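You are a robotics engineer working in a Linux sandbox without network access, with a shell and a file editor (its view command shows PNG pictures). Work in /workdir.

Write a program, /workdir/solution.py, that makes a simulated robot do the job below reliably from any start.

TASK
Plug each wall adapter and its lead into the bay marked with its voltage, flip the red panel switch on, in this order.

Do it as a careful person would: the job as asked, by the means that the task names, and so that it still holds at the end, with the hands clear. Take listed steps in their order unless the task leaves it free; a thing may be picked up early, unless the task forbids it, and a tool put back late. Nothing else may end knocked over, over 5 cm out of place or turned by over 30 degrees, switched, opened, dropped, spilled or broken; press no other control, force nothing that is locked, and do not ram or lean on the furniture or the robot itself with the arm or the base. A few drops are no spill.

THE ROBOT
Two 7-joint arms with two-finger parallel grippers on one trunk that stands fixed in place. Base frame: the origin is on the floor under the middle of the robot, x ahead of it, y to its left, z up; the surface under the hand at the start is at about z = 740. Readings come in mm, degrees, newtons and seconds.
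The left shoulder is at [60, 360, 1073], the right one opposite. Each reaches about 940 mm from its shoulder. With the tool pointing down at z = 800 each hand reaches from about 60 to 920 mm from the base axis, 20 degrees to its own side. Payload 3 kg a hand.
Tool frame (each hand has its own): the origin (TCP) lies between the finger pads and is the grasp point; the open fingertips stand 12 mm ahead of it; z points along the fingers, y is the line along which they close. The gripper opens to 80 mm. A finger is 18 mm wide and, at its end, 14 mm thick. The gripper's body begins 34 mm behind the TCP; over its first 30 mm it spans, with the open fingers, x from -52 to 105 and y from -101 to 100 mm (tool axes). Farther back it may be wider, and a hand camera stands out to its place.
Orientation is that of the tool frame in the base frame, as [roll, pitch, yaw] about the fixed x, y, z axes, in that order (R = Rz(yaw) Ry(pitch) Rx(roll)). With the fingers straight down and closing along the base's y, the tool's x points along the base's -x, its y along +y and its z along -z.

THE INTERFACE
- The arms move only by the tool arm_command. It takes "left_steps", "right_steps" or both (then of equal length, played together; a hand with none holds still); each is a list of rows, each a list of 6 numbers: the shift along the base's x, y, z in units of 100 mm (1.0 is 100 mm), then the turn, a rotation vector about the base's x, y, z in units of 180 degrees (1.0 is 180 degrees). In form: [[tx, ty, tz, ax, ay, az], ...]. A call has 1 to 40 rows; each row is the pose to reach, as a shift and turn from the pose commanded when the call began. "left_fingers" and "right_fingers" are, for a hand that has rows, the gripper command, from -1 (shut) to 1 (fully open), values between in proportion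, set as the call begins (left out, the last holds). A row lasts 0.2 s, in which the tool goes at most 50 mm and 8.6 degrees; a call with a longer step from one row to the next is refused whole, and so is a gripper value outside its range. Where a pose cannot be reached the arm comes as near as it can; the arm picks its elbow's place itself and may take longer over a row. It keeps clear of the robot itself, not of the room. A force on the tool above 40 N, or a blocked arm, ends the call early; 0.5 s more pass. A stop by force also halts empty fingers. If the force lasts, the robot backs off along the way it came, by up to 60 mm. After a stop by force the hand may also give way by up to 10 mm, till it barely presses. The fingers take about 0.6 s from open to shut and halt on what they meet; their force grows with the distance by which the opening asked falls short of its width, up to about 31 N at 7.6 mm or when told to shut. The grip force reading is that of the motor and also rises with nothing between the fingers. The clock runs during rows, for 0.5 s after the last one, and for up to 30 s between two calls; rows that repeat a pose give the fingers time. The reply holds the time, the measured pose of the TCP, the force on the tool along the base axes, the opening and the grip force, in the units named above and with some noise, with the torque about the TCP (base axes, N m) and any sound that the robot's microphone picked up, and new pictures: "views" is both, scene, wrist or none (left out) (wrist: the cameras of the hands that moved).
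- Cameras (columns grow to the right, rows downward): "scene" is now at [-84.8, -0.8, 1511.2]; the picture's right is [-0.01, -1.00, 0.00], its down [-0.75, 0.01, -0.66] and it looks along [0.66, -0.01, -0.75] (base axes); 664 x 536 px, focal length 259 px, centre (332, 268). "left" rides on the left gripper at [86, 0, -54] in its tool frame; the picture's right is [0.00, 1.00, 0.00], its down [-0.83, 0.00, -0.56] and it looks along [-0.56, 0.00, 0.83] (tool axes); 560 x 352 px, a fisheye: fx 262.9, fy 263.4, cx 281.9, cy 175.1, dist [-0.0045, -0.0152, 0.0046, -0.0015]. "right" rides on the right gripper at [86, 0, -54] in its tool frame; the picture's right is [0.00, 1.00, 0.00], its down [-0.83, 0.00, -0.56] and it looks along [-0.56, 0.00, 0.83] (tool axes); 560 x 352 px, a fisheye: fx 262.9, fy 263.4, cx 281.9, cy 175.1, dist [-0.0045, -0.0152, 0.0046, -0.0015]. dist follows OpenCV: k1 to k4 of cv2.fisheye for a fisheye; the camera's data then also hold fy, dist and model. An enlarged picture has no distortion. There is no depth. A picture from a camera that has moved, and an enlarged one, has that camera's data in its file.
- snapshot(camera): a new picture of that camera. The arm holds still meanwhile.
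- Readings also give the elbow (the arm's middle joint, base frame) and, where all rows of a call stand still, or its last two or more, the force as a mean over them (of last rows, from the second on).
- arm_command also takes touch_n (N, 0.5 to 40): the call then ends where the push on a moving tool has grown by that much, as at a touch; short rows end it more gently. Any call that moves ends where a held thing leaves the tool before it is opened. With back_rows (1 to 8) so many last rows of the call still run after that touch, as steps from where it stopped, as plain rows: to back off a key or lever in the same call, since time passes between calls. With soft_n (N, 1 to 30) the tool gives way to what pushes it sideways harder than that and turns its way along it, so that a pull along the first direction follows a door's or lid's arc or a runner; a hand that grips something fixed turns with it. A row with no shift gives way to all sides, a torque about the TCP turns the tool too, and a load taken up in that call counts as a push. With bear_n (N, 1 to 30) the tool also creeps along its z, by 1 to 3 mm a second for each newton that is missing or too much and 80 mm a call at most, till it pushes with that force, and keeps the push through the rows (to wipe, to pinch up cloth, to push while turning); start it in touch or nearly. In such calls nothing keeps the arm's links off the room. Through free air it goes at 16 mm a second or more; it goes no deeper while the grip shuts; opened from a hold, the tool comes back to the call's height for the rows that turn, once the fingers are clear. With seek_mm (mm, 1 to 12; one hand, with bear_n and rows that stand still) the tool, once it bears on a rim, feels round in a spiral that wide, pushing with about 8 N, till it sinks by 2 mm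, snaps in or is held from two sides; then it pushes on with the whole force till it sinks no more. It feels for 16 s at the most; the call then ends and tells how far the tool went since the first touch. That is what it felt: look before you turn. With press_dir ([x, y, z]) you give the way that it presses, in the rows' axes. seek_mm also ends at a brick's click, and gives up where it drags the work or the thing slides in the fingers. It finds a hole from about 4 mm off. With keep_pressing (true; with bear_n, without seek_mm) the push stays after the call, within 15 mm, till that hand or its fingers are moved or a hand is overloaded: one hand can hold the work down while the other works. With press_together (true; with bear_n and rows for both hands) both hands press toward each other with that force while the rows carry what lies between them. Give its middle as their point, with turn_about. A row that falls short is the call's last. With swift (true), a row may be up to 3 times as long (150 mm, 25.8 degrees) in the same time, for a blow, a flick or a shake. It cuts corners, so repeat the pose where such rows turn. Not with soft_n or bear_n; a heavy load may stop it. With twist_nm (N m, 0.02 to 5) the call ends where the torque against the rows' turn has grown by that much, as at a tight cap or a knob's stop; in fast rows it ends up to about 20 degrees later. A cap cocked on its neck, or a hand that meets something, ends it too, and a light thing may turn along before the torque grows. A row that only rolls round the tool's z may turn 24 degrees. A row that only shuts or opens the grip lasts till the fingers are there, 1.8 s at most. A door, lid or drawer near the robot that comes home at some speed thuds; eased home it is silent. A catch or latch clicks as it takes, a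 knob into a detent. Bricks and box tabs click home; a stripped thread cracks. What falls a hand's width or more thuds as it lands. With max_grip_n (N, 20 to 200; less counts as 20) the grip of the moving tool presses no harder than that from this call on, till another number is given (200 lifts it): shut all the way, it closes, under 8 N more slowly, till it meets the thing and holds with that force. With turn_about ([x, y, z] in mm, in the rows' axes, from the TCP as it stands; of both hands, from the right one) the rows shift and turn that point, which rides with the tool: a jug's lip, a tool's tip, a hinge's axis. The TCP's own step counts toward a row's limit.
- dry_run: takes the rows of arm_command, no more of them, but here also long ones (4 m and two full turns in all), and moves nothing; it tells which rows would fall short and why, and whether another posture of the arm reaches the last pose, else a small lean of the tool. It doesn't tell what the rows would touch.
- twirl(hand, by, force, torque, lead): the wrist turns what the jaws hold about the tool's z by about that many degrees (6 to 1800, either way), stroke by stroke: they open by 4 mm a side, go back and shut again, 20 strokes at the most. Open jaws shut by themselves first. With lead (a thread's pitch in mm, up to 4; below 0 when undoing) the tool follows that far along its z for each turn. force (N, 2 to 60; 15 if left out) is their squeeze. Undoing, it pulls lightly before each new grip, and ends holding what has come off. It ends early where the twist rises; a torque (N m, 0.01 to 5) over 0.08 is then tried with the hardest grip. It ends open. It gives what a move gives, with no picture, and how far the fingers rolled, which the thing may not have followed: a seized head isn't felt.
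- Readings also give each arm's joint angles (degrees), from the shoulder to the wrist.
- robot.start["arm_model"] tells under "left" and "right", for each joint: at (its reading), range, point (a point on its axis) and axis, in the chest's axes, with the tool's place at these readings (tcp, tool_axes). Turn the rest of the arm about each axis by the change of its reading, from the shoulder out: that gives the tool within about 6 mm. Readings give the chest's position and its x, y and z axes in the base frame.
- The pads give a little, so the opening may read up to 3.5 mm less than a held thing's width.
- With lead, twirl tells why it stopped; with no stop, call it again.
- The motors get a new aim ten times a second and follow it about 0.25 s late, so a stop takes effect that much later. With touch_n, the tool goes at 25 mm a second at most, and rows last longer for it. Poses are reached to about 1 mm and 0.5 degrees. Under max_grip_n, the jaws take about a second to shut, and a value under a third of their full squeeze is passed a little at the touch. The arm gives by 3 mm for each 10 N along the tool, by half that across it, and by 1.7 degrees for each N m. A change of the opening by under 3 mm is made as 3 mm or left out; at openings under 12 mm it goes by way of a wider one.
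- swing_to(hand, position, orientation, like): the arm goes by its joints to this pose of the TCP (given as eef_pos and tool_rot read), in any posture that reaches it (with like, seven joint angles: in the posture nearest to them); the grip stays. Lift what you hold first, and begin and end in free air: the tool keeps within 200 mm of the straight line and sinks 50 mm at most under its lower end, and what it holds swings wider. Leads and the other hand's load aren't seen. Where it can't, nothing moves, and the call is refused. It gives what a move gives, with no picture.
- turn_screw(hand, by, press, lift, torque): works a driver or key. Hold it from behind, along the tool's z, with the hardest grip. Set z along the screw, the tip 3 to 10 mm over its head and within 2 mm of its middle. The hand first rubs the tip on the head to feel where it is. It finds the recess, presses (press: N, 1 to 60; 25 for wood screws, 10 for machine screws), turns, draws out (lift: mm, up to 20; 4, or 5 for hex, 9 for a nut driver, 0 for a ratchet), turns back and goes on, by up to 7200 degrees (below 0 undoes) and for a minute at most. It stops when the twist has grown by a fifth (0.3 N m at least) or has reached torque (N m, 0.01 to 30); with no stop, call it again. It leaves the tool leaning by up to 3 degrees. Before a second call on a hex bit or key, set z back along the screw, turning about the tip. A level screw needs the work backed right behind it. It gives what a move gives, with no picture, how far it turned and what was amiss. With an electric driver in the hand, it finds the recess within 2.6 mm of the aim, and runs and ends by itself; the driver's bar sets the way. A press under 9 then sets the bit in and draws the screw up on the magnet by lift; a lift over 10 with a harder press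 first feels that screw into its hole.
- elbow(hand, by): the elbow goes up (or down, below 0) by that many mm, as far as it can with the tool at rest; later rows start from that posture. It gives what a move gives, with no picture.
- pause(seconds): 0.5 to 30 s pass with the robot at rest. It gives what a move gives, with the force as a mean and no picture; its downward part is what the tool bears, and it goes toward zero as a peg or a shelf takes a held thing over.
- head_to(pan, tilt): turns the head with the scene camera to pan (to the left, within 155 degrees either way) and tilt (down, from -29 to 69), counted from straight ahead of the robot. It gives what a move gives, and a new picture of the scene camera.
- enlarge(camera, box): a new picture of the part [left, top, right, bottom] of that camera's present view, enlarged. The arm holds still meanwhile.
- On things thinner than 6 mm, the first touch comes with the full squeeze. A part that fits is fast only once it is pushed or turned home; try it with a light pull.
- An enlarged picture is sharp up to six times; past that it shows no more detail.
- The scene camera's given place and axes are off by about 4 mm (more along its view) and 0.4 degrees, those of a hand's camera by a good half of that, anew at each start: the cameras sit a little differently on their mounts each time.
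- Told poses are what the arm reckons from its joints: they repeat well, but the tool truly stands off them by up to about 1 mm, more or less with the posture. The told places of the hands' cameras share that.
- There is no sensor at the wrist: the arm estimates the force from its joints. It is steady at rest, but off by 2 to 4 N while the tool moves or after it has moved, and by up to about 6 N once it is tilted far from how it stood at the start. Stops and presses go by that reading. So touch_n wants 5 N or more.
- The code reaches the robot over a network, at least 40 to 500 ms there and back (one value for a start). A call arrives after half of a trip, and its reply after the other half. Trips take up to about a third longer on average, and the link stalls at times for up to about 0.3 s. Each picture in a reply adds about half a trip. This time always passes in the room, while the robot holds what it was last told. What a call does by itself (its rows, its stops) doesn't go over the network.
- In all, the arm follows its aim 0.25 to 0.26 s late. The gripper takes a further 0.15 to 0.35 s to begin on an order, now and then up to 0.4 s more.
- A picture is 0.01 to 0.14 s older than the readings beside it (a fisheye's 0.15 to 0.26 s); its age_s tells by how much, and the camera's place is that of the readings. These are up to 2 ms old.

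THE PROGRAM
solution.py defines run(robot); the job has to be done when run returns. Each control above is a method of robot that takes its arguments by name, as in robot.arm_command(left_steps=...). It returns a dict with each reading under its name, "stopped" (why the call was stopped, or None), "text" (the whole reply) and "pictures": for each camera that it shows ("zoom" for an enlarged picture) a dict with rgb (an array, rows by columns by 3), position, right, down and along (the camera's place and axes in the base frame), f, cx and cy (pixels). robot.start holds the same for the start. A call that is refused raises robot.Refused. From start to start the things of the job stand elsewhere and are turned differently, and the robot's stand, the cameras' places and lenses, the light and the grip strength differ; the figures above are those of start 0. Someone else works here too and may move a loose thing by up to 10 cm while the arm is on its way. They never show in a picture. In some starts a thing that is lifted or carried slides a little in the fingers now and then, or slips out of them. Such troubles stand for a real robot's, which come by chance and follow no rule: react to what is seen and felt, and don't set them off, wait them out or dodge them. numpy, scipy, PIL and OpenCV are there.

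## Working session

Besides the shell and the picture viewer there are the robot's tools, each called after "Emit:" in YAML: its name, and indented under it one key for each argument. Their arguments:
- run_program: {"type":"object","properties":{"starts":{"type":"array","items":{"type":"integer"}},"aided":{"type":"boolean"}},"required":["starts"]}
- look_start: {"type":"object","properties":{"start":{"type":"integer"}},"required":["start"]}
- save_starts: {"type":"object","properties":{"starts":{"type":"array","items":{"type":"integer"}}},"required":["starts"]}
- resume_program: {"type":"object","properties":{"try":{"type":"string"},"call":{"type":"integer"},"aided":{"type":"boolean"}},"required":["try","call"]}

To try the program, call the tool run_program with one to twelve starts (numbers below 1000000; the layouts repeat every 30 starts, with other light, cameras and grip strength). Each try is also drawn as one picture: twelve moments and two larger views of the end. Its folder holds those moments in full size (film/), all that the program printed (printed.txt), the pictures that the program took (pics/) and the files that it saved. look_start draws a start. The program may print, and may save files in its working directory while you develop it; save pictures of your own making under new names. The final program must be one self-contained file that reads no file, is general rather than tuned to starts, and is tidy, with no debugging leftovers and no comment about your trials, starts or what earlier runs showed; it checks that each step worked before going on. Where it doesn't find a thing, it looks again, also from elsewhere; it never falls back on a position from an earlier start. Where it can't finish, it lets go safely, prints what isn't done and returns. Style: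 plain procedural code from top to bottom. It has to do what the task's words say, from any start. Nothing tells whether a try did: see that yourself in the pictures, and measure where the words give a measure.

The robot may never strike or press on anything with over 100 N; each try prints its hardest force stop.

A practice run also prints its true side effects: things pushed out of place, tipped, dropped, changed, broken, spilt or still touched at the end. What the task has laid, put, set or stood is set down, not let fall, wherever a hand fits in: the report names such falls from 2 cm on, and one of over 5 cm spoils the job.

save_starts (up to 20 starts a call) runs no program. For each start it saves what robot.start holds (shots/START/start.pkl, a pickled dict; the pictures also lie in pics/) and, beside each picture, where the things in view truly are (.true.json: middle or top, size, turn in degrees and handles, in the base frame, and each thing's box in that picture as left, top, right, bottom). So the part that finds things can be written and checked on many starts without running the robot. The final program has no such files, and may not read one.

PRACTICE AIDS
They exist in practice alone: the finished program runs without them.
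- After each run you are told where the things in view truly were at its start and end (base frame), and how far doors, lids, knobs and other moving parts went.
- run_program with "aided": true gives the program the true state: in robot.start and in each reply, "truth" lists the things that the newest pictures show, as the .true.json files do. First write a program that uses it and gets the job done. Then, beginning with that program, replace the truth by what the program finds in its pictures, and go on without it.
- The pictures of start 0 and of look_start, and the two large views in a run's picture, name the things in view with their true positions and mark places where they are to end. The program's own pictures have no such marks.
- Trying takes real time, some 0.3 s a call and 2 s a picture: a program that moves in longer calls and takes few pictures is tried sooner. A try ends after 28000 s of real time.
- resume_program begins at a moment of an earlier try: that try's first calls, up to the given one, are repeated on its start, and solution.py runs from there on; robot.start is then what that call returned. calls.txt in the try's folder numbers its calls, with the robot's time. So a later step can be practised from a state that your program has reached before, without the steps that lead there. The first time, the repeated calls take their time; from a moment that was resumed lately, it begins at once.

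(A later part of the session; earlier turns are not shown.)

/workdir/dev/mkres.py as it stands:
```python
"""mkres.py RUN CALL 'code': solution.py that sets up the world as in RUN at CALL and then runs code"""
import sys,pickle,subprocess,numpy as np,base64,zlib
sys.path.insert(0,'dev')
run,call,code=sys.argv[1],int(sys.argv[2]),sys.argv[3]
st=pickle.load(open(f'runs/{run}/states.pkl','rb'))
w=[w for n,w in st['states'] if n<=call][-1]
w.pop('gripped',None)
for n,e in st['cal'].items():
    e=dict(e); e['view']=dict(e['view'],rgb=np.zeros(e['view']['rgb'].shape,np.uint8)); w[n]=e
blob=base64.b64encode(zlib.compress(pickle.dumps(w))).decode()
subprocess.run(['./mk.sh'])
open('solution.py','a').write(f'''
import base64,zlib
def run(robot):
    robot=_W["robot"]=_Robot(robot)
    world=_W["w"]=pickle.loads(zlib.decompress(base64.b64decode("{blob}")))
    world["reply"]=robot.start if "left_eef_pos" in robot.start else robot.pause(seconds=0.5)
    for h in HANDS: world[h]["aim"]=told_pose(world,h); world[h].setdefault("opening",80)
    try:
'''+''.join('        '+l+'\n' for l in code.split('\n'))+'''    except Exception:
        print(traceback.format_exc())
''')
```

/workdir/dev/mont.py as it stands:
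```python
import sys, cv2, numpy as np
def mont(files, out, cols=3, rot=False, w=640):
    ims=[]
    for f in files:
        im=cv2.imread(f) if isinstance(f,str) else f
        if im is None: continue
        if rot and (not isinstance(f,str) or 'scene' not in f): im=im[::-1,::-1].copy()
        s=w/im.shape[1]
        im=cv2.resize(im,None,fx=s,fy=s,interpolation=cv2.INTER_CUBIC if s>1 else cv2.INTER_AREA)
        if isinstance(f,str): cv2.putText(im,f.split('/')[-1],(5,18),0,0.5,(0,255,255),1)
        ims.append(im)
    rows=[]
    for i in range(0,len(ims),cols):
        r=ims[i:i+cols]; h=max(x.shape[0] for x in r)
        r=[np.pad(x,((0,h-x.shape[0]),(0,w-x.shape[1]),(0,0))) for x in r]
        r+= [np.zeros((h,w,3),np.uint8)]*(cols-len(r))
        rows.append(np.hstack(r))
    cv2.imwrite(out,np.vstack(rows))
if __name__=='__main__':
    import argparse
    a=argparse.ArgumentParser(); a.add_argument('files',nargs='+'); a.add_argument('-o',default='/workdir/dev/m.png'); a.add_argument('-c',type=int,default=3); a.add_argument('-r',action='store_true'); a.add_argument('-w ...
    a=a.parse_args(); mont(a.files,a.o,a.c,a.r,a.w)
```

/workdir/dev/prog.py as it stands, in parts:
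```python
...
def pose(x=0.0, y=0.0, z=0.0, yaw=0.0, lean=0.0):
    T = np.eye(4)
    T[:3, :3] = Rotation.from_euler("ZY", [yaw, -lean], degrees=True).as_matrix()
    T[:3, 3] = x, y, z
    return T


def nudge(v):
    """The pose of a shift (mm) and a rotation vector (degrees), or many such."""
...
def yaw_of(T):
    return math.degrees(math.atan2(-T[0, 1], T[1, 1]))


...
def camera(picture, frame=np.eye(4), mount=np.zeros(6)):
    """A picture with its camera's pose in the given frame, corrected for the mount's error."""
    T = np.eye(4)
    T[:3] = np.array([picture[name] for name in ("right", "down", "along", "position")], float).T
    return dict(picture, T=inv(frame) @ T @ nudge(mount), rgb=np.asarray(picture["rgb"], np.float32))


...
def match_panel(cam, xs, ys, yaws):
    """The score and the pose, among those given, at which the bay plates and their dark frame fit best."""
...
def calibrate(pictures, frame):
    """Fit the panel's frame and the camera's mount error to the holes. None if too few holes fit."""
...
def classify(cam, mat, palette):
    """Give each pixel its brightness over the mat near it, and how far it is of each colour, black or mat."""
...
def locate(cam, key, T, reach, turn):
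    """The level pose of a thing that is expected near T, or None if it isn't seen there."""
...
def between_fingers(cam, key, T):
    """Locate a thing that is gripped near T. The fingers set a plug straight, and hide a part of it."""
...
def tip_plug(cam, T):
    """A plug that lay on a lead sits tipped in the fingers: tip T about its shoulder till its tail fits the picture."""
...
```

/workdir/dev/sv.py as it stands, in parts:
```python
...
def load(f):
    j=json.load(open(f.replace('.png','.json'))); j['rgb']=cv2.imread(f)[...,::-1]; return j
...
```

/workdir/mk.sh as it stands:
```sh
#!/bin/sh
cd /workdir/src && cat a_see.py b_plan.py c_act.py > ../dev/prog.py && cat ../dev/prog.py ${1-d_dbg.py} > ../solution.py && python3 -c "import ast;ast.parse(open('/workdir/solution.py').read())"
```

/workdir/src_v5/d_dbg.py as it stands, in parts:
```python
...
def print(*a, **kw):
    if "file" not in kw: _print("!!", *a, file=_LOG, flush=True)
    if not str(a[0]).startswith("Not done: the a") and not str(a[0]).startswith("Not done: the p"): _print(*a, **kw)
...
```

```bash
cd /workdir && sed -e 's/q \[[^]]*\]//' runs/022_start25/log.txt | cut -c1-250; grep CAL runs/021_start25/log.txt; python3 - <<'EOF'
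import json
for n in (195,199,201,223,227,230):
    j=json.load(open(f'/workdir/runs/020_start25/pics/{n}_zoom.json')); print(n,j['position'],j['along'],j['f'],j['cx'],j['cy'])
import glob
for f in sorted(glob.glob('/workdir/runs/022_start25/pics/*zoom.json')):
    j=json.load(open(f)); print(f[-14:],j['position'],j['along'],j['f'],j['cx'],j['cy'])
EOF
python3 dev/mont.py runs/020_start25/pics/199_zoom.png runs/020_start25/pics/201_zoom.png $(ls runs/022_start25/pics/*zoom.png | sed -n 4,5p) -c 4 -w 400
```

```text
  1 enlarge {'camera': 'scene', 'box': [204, 230, 335, 331]} 
  2 enlarge {'camera': 'scene', 'box': [296, 237, 423, 344]} 
SURVEY A19*(-30.5 0.0 -0) A15*(-30.5 0.0 -0) A12(-111.8 338.7 9) A9(-90.8 612.4 24) A5(-188.2 445.1 20) P19*(-11.5 0.0 -0) P15(-149.9 -50.3 -57) P12(-127.9 276.7 10) P9(-49.2 569.6 24) P5(-152.4 398.5 20) 
JOB ('P15', ('take', True)) for 15
  3 t282 swi r (-110.4 -44.9 935.5 y-57.0 l25.2 r0.2) F [1.6, 0.1, 0.5] w 52.7  {'position': [584.0830874306057, -182.3214183273112, 934.9999999999998], 'orientation': [180.0, -24.999999999999996, -56.96861678847043], 'like': [-50.99464111564291, 58.
  4 t283 arm r (-152.9 -46.5 817.5 y-57.0 l24.8 r-0.2) F [1.3, -0.4, -0.2] w 17.7  {'right_fingers': -0.55} 
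      off [ 0.  -0.9 -0.3] 0.3 rest 1
  5 enlarge {'camera': 'right', 'box': [207, 138, 352, 288]} 
  6 t285 arm r (-152.0 -45.7 789.6 y-57.0 l24.7 r-0.2) F [1.0, -1.2, 0.9] w 17.7   
      off [ 0.  -0.1 -0.2] 0.4 rest 0
  7 t288 arm r (-151.8 -45.8 755.4 y-57.5 l24.7 r-0.2) F [0.2, -0.1, 0.1] w 17.7  {'touch_n': 9} 
      off [ 0.2 -0.2 -0.4] 0.4 rest 1
  8 t289 arm r (-151.8 -45.8 755.4 y-57.5 l24.7 r-0.2) F [0.3, 0.1, 0.3] w 9.9  {'right_fingers': -1.0} 
  9 enlarge {'camera': 'right', 'box': [224, 198, 339, 327]} 
TAKEN P15 (-148.8 -49.5 745.6 y-57.6 l-0.0 r0.0) grip (-4.5 -0.2 10.1 y0.1 l24.7 r-0.2) was (-149.0 -50.2 745.6 y-57.4 l-0.0 r0.0) true [-149.1  -50.3  746. ] yaw -147.0 tilt 91
  10 t294 arm r (-76.5 172.3 792.0 y0.4 l24.4 r-0.6) F [1.9, -0.8, 0.5] w 9.9   
      off [ 0.5 -0.5 -0.4] 0.5 rest 1
  11 enlarge {'camera': 'right', 'box': [224, 200, 338, 327]} 
HOLD P15 (-72.3 172.4 781.5 y0.1 l1.3 r-0.4) grip (-4.1 0.1 10.6 y0.1 l23.0 r-0.2) true [-71.9 171.6 782. ] yaw -90.0 tilt 92
  12 t296 arm r (-31.2 172.3 790.5 y0.4 l22.7 r-0.7) F [0.6, -0.9, 1.0] w 9.9   
      off [ 0.3 -0.8 -0.1] 0.5 rest 2
  13 t299 arm r (-21.6 173.0 790.0 y0.4 l22.5 r-0.6) F [-6.2, -0.8, 0.4] w 9.9  {'touch_n': 11} 
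      off [-2.1 -0.1 -0.6] 0.6 rest 0
  14 t300 arm r (-15.9 173.0 790.1 y0.4 l22.1 r-0.7) F [-11.4, -3.6, 1.1] w 9.9  {'touch_n': 38} ['heard: snap']
      off [-3.5 -0.   0.1] 0.4 rest 2
  15 t301 arm r (-15.9 173.0 790.1 y0.3 l22.0 r-0.6) F [0.2, 0.1, -0.5] w 9.9  {'touch_n': 38} 
      off [0. 0. 0.] 0.1 rest 0
  16 t303 arm r (-15.9 173.0 790.1 y0.3 l22.1 r-0.6) F [1.1, -0.5, 0.3] w 17.7  {'right_fingers': -0.55} 
  17 t305 arm r (-15.9 172.2 934.9 y0.4 l22.1 r-0.7) F [0.9, -1.0, 2.0] w 17.7   
      off [-0.  -0.8 -0.1] 0.1 rest 0
  18 t308 swi r (-74.1 -263.5 1040.0 y0.2 l15.1 r0.1) F [1.7, -1.4, 0.0] w 17.7  {'position': [620.0000000000001, -400.0, 1040.0], 'orientation': [180.0, -14.999999999999996, 0.0], 'like': [-88.0, 58.0, 58.0, 135.0, -125.0, 32.0, -104.0]} 
  19 enlarge {'camera': 'scene', 'box': [204, 230, 335, 331]} 
  20 enlarge {'camera': 'scene', 'box': [296, 237, 423, 344]} 
SURVEY A19*(-30.5 0.0 -0) A15*(-30.5 0.0 -0) A12(-111.9 338.7 9) A9(-90.9 612.5 24) A5(-188.3 445.1 20) P19*(-11.5 0.0 -0) P15*(-10.5 0.0 -0) P12(-127.8 276.6 10) P9(-49.4 569.6 24) P5(-152.5 398.6 20) 
CAL ('(694.4 -136.7 0.0 y-0.2 l-0.0 r0.0)', array([ 0.  , -0.25, -0.84,  0.78,  0.02, -0.02]))
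CAL ('(693.1 -137.6 0.0 y-0.1 l-0.0 r0.0)', array([ 0.78,  0.49, -2.93,  0.09,  0.02, -0.11]))
CAL ('(694.1 -136.6 0.0 y0.0 l-0.0 r0.0)', array([-0.67, -1.2 , -2.83, -0.1 ,  0.35,  0.07]))
195 [570.6, -227.6, 902.9] [-0.0909, 0.1325, -0.987] 915.0 285.4 136.8
199 [571.5, -227.8, 841.1] [-0.0906, 0.1324, -0.987] 982.4 286.0 -78.2
201 [670.2, 36.1, 878.4] [-0.1619, 0.0021, -0.9868] 973.8 281.5 -77.5
223 [582.6, -222.8, 904.0] [-0.1138, 0.1072, -0.9877] 914.3 283.5 133.0
227 [582.4, -223.9, 841.8] [-0.1126, 0.1105, -0.9874] 982.4 286.0 -78.2
230 [670.3, 35.7, 880.4] [-0.1567, 0.0051, -0.9877] 979.8 286.0 -81.9
/191_zoom.json [-84.3, 11.2, 1513.3] [0.6752, 0.0951, -0.7315] 1255.9 648.8 204.6
/192_zoom.json [-84.3, 11.2, 1513.3] [0.6752, 0.0952, -0.7315] 1241.2 194.2 155.3
/196_zoom.json [571.5, -228.9, 902.5] [-0.0927, 0.1365, -0.9863] 906.0 289.7 131.8
/200_zoom.json [572.3, -228.8, 840.7] [-0.0917, 0.1369, -0.9863] 967.0 281.5 -84.3
/202_zoom.json [672.9, 36.7, 876.6] [-0.1708, -0.0106, -0.9853] 979.8 283.8 -92.8
/211_zoom.json [-84.3, 11.2, 1513.4] [0.6752, 0.0951, -0.7315] 1255.9 648.8 204.6
/212_zoom.json [-84.3, 11.2, 1513.3] [0.6752, 0.0952, -0.7315] 1241.2 194.2 155.3
```

View /workdir/dev/m.png

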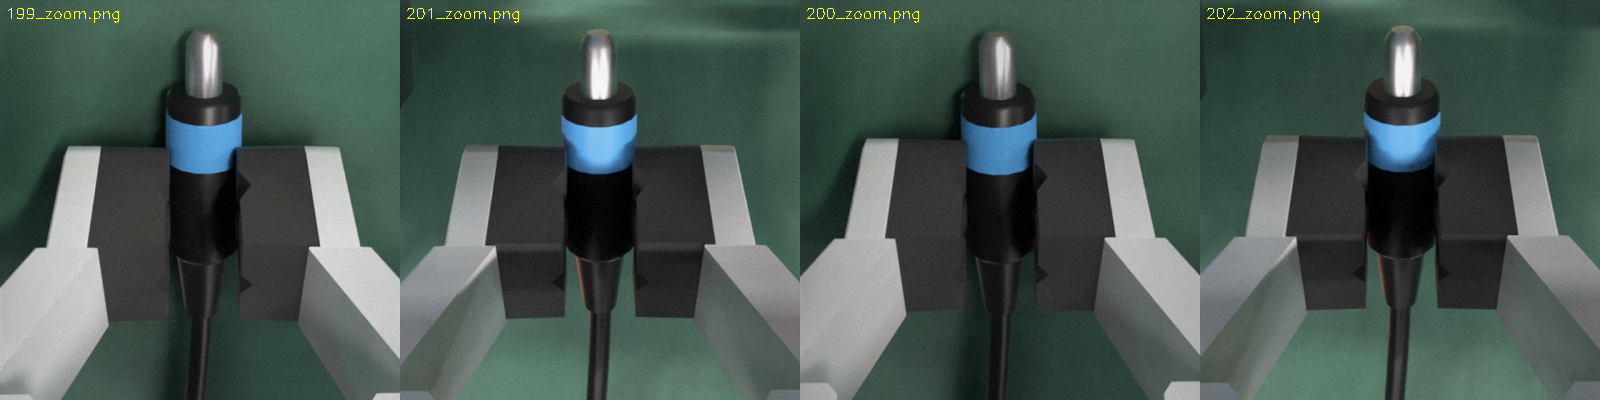

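```bash
cd /workdir && cat > dev/cal.py <<'EOF'
import sys,json,cv2,glob,os,numpy as np
sys.path.insert(0,'dev')
import prog as P
np.set_printoptions(suppress=True,precision=2,linewidth=200)
def load(f):
    j=json.load(open(f.replace('.png','.json'))); j['rgb']=cv2.imread(f)[...,::-1]; return j
def cal(run):
    files=sorted(glob.glob(f'runs/{run}/pics/*_zoom.png'),key=lambda f:int(os.path.basename(f).split('_')[0]))
    sc=load(sorted(glob.glob(f'runs/{run}/pics/*_scene.png'))[0])
    score, frame = P.match_panel(P.camera(sc), np.arange(400, 950, 8), np.arange(-750, 250, 5), range(-18, 19, 3))
    s=P.calibrate([load(f) for f in files[:2]],frame)
    out={'scene':s}
    for h,i in (('left',2),('right',4)):
        out[h]=P.calibrate([load(f) for f in files[i:i+2]],s['frame'])
    return out,files
if __name__=='__main__':
    for run in sys.argv[1:]:
        out,files=cal(run)
        for k,r in out.items():
            print(run,k,r and (r['frame'][:3,3],round(P.yaw_of(r['frame']),2),r['mount']))
EOF
python3 dev/cal.py 020_start25 021_start25; ls runs/020_start25/pics | head -12
```

```text
020_start25 scene (array([ 694.37, -136.69,    0.  ]), -0.16, array([ 0.  , -0.25, -0.84,  0.78,  0.02, -0.02]))
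020_start25 left (array([ 692.99, -137.57,    0.  ]), -0.08, array([ 0.75,  0.71, -2.78,  0.14,  0.03, -0.1 ]))
020_start25 right (array([ 693.82, -136.72,    0.  ]), 0.01, array([-0.39, -0.76, -3.04, -0.03,  0.31,  0.07]))
021_start25 scene (array([ 694.35, -136.68,    0.  ]), -0.16, array([ 0.  , -0.25, -0.84,  0.78,  0.02, -0.02]))
021_start25 left (array([ 693.07, -137.62,    0.  ]), -0.06, array([ 0.78,  0.49, -2.93,  0.09,  0.02, -0.11]))
021_start25 right (array([ 694.05, -136.59,    0.  ]), 0.04, array([-0.67, -1.2 , -2.83, -0.1 ,  0.35,  0.07]))
000_left.json
000_left.png
000_right.json
000_right.png
000_scene.json
000_scene.png
001_zoom.json
001_zoom.png
002_zoom.json
002_zoom.png
006_zoom.json
006_zoom.png
```

```bash
cd /workdir && cat > dev/t40.py <<'EOF'
import sys,pickle; sys.path.insert(0,'dev')
from cal import *
from numpy.linalg import inv
from scipy.spatial.transform import Rotation
def _p(T):
    if T is None: return "None"
    e = Rotation.from_matrix(T[:3, :3]).as_euler("ZYX", degrees=True)
    return "(%.1f %.1f %.1f y%.1f l%.1f r%.1f)" % (*T[:3, 3], e[0], -e[1], e[2])
out,files=cal('020_start25')
st=pickle.load(open('runs/021_start25/states.pkl','rb')); pal=st['states'][0][1]['palette']
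eye=dict(out['right'],view=st['cal']['right']['view'])
def look(f):
    cam=P.camera(load(f),eye['frame'],eye['mount']); cam['hand']=cam['T']@inv(eye['view']['T']@P.nudge(eye['mount']))
    return P.classify(cam,eye['mat'],pal)
key=('plug',1)
for run,a,b,c,T0 in (('020_start25',195,199,201,P.pose(-149.9,-50.3,745.6,-57)),('020_start25',223,227,230,P.pose(-140,-50,745.6,-43)),('022_start25',196,200,202,P.pose(-149.9,-50.3,745.6,-57))):
    A,B,C=(look(f'runs/{run}/pics/{n}_zoom.png') for n in (a,b,c))
    T=P.locate(A,key,T0,24,32); print('loc',_p(T),'hand',_p(A['hand']))
    T=P.between_fingers(B,key,P.pose(*T[:3,3],P.yaw_of(B['hand']))); held=inv(B['hand'])@T; print('take',_p(T),'hand',_p(B['hand']),'grip',_p(inv(held)))
    T=P.between_fingers(C,key,C['hand']@held); print('hold',_p(T),'hand',_p(C['hand']),'grip',_p(inv(T)@C['hand']))
    T=P.tip_plug(C,T); print('tip',_p(T),'grip',_p(inv(T)@C['hand']))
EOF
python3 dev/t40.py
```

```text
loc (-149.3 -50.2 745.6 y-56.9 l-0.0 r0.0) hand (-153.4 -45.2 817.7 y-56.5 l24.9 r-0.1)
take (-149.6 -50.1 745.6 y-56.6 l-0.0 r0.0) hand (-152.4 -45.4 755.9 y-56.5 l24.9 r-0.1) grip (-5.5 0.2 10.3 y0.1 l24.9 r-0.1)
hold (-73.3 173.1 783.0 y-0.1 l-0.1 r0.3) hand (-78.4 173.3 793.3 y-0.1 l24.9 r0.2) grip (-5.1 0.3 10.3 y0.1 l24.9 r-0.1)
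tip (-73.3 173.1 782.8 y-0.1 l0.9 r0.3) grip (-4.9 0.3 10.6 y0.1 l24.0 r-0.1)
loc (-146.3 -52.8 745.6 y-45.0 l-0.0 r0.0) hand (-151.3 -49.4 818.6 y-42.0 l25.2 r0.3)
take (-146.6 -52.4 745.6 y-44.3 l-0.0 r0.0) hand (-150.2 -48.9 756.5 y-44.3 l25.1 r0.1) grip (-5.0 -0.1 10.9 y-0.0 l25.1 r0.1)
hold (-72.4 172.9 784.1 y-0.0 l0.1 r0.3) hand (-77.8 173.1 795.0 y-0.2 l25.2 r0.4) grip (-5.4 0.2 10.9 y-0.0 l25.1 r0.1)
tip (-72.4 172.9 784.1 y-0.0 l0.2 r0.3) grip (-5.4 0.2 10.9 y-0.0 l25.0 r0.1)
loc (-149.0 -50.0 745.6 y-58.1 l-0.0 r0.0) hand (-152.3 -46.0 817.5 y-57.0 l24.7 r-0.2)
take (-149.0 -49.2 745.6 y-57.6 l-0.0 r0.0) hand (-151.1 -45.7 755.7 y-57.5 l24.7 r-0.2) grip (-4.1 0.1 10.1 y0.1 l24.7 r-0.2)
hold (-72.5 172.3 781.8 y0.1 l-0.4 r-0.4) hand (-76.4 172.7 792.0 y0.3 l24.3 r-0.6) grip (-4.0 0.3 10.1 y0.1 l24.7 r-0.2)
tip (-72.5 172.3 781.5 y0.1 l1.3 r-0.4) grip (-3.7 0.3 10.6 y0.1 l23.0 r-0.2)
```

```bash
cd /workdir && python3 dev/mkres.py 021_start25 40 'hand, key, kind = "right", ("plug", 1), "plug"
world[hand]["frame"] = pose(693.82, -136.72, 0, 0.01); world[hand]["mount"] = np.array([-0.39, -0.76, -3.04, -0.03,  0.31,  0.07])
world["held"] = inv(pose(-4.9, 0.3, 10.6, 0.1, 24.0)); world[hand]["opening"] = 18
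length = TIP[kind] + HOME_X[kind]
world["reply"] = robot.pause(seconds=0.5)
_log(_p(where(world, hand) @ world["held"]), world["reply"]["right_joint angles"])
cam = look(robot, world, "scene", apply(home(key), grid([-40, 20], [-30, 30], [0])))
_log(_true(world, hand, key))
def hand_at(depth): return home(key) @ pose(depth - length) @ inv(world["held"])
move(robot, world, hand, hand_at(7), step=1.5, touch_n=11)
cam = look(robot, world, "scene", apply(home(key), grid([-40, 20], [-30, 30], [0])))
_log(_true(world, hand, key))
move(robot, world, hand, inv(world[hand]["frame"]) @ world[hand]["aim"], rest=9, bear_n=13, seek_mm=5, press_dir=world[hand]["frame"][:3, 0].tolist())
cam = look(robot, world, "scene", apply(home(key), grid([-40, 20], [-30, 30], [0])))
_log(_true(world, hand, key))'
```

```text
(no output)
```

Emit:
resume_program:
  try: "020_start25"
  call: 169
  aided: true

```text
start 25: the program ran to its end; ended at 306 s after 6 calls; force stops 0; side effects: fifteen volt lead b is still touched; picture: runs/023_start25/film.png
truly, at the start (base frame, mm): five volt lead middle [409.0, 239.0, 743.0]; five volt wall adapter middle [506.0, 308.0, 754.0], turned -70.0 degrees; five volt barrel plug middle [542.0, 262.0, 745.0], turned -70.0 degrees; nine volt lead middle [512.0, 400.0, 743.0]; nine volt wall adapter middle [603.0, 475.0, 754.0], turned -66.0 degrees; nine volt barrel plug middle [642.0, 431.0, 745.0], turned -66.0 degrees; twelve volt lead middle [475.0, 152.0, 743.0]; twelve volt wall adapter middle [583.0, 202.0, 754.0], turned -81.0 degrees; twelve volt barrel plug middle [609.0, 149.0, 745.0], turned -81.0 degrees; fifteen volt lead middle [514.0, -152.0, 743.0]; fifteen volt wall adapter middle [615.0, -90.0, 754.0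], turned -74.0 degrees; fifteen volt barrel plug middle [647.0, -139.0, 745.0], turned -74.0 degrees; nineteen volt lead middle [468.0, 19.0, 743.0]; nineteen volt wall adapter middle [567.0, 85.0, 754.0], turned -72.0 degrees; nineteen volt barrel plug middle [601.0, 37.0, 745.0], turned -72.0 degrees; red panel switch middle [674.0, -137.0, 792.0], turned to -25.0 degrees (shut -25.0, open 25.0)
truly, at the end (base frame, mm): five volt lead middle [409.0, 239.0, 743.0]; five volt wall adapter middle [506.0, 308.0, 754.0], turned -70.0 degrees; five volt barrel plug middle [542.0, 262.0, 745.0], turned -70.0 degrees; nine volt lead middle [512.0, 400.0, 743.0]; nine volt wall adapter middle [603.0, 475.0, 754.0], turned -66.0 degrees; nine volt barrel plug middle [642.0, 431.0, 745.0], turned -66.0 degrees; twelve volt lead middle [451.0, 151.0, 743.0]; twelve volt wall adapter middle [583.0, 202.0, 754.0], turned -81.0 degrees; twelve volt barrel plug middle [565.0, 139.0, 745.0], turned -80.0 degrees; fifteen volt lead middle [553.0, 69.0, 760.0]; fifteen volt wall adapter middle [664.0, 88.0, 780.0], turned -90.0 degrees; fifteen volt barrel plug middle [682.0, 36.0, 780.0], turned -90.0 degrees; nineteen volt lead middle [553.0, -43.0, 759.0]; nineteen volt wall adapter middle [664.0, -25.0, 780.0], turned -89.0 degrees; nineteen volt barrel plug middle [682.0, -76.0, 780.0], turned -90.0 degrees; red panel switch middle [674.0, -137.0, 792.0], turned to -25.0 degrees (shut -25.0, open 25.0)
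truly, parts that move: red panel switch turns from -25 (shut) to 25 (open) degrees: -25 at the start, -25 to -25 on the way, -25 at the end
```

```bash
cd /workdir && cut -c1-520 runs/023_start25/log.txt; sed -n 12,13p runs/022_start25/log.txt | cut -c1-200;  grep -E "^ +(12|13) " runs/022_start25/log.txt | cut -c1-200
```

```text
  1 pause {'seconds': 0.5} 
(-28.1 172.4 779.8 y-0.1 l0.0 r-0.1) [-14.9, 76.2, 65.9, 93.2, -102.7, 60.9, -95.7]
  2 enlarge {'camera': 'scene', 'box': [306, 215, 396, 305]} 
true [-27.8 172.7 780. ] yaw -91.0 tilt 89
  3 t301 arm r (-24.5 173.4 790.5 y0.1 l24.0 r-0.1) F [-1.4, -2.3, -0.4] w 9.9 q [-14, 76, 65, 91, -102, 60, -96] {'touch_n': 11} ['stopped in row 9 (right hand): TOUCH']
      off [-4.1  0.1 -0.1] 0.1 rest 0
  4 enlarge {'camera': 'scene', 'box': [306, 215, 396, 305]} 
true [-18.8 172.7 780. ] yaw -91.0 tilt 90
  5 t306 arm r (-16.8 173.0 790.8 y0.7 l22.8 r-0.1) F [0.1, -1.3, 1.6] w 9.9 q [-13, 76, 65, 89, -100, 60, -99] {'bear_n': 13, 'seek_mm': 5, 'press_dir': [0.9999999847691291, 0.0001745329243133368, 0.0]} ['the right tool went since the first touch: [7.1, -0.5, 0.2]', 'heard: snap', 'stopped in row 10 (right hand): it sank and bears again, or is held from two sides; the commanded pose is now the measured one']
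      off [ 7.7 -0.4  0.3] 1.3 rest 9
  6 enlarge {'camera': 'scene', 'box': [306, 215, 396, 305]} 
true [-11.8 172.7 780. ] yaw -90.0 tilt 89
      off [ 0.2 -0.2 -0.4] 0.4 rest 1
  8 t289 arm r (-151.8 -45.8 755.4 y-57.5 l24.7 r-0.2) F [0.3, 0.1, 0.3] w 9.9 q [-38, 63, 64, 125, -97, 73, -36] {'right_fingers': -1.0} 
  12 t296 arm r (-31.2 172.3 790.5 y0.4 l22.7 r-0.7) F [0.6, -0.9, 1.0] w 9.9 q [-14, 75, 65, 92, -100, 61, -97]  
  13 t299 arm r (-21.6 173.0 790.0 y0.4 l22.5 r-0.6) F [-6.2, -0.8, 0.4] w 9.9 q [-13, 77, 66, 89, -100, 61, -99] {'touch_n': 11} 
```

```bash
cd /workdir && ./mk.sh
```

```text
(no output)
```

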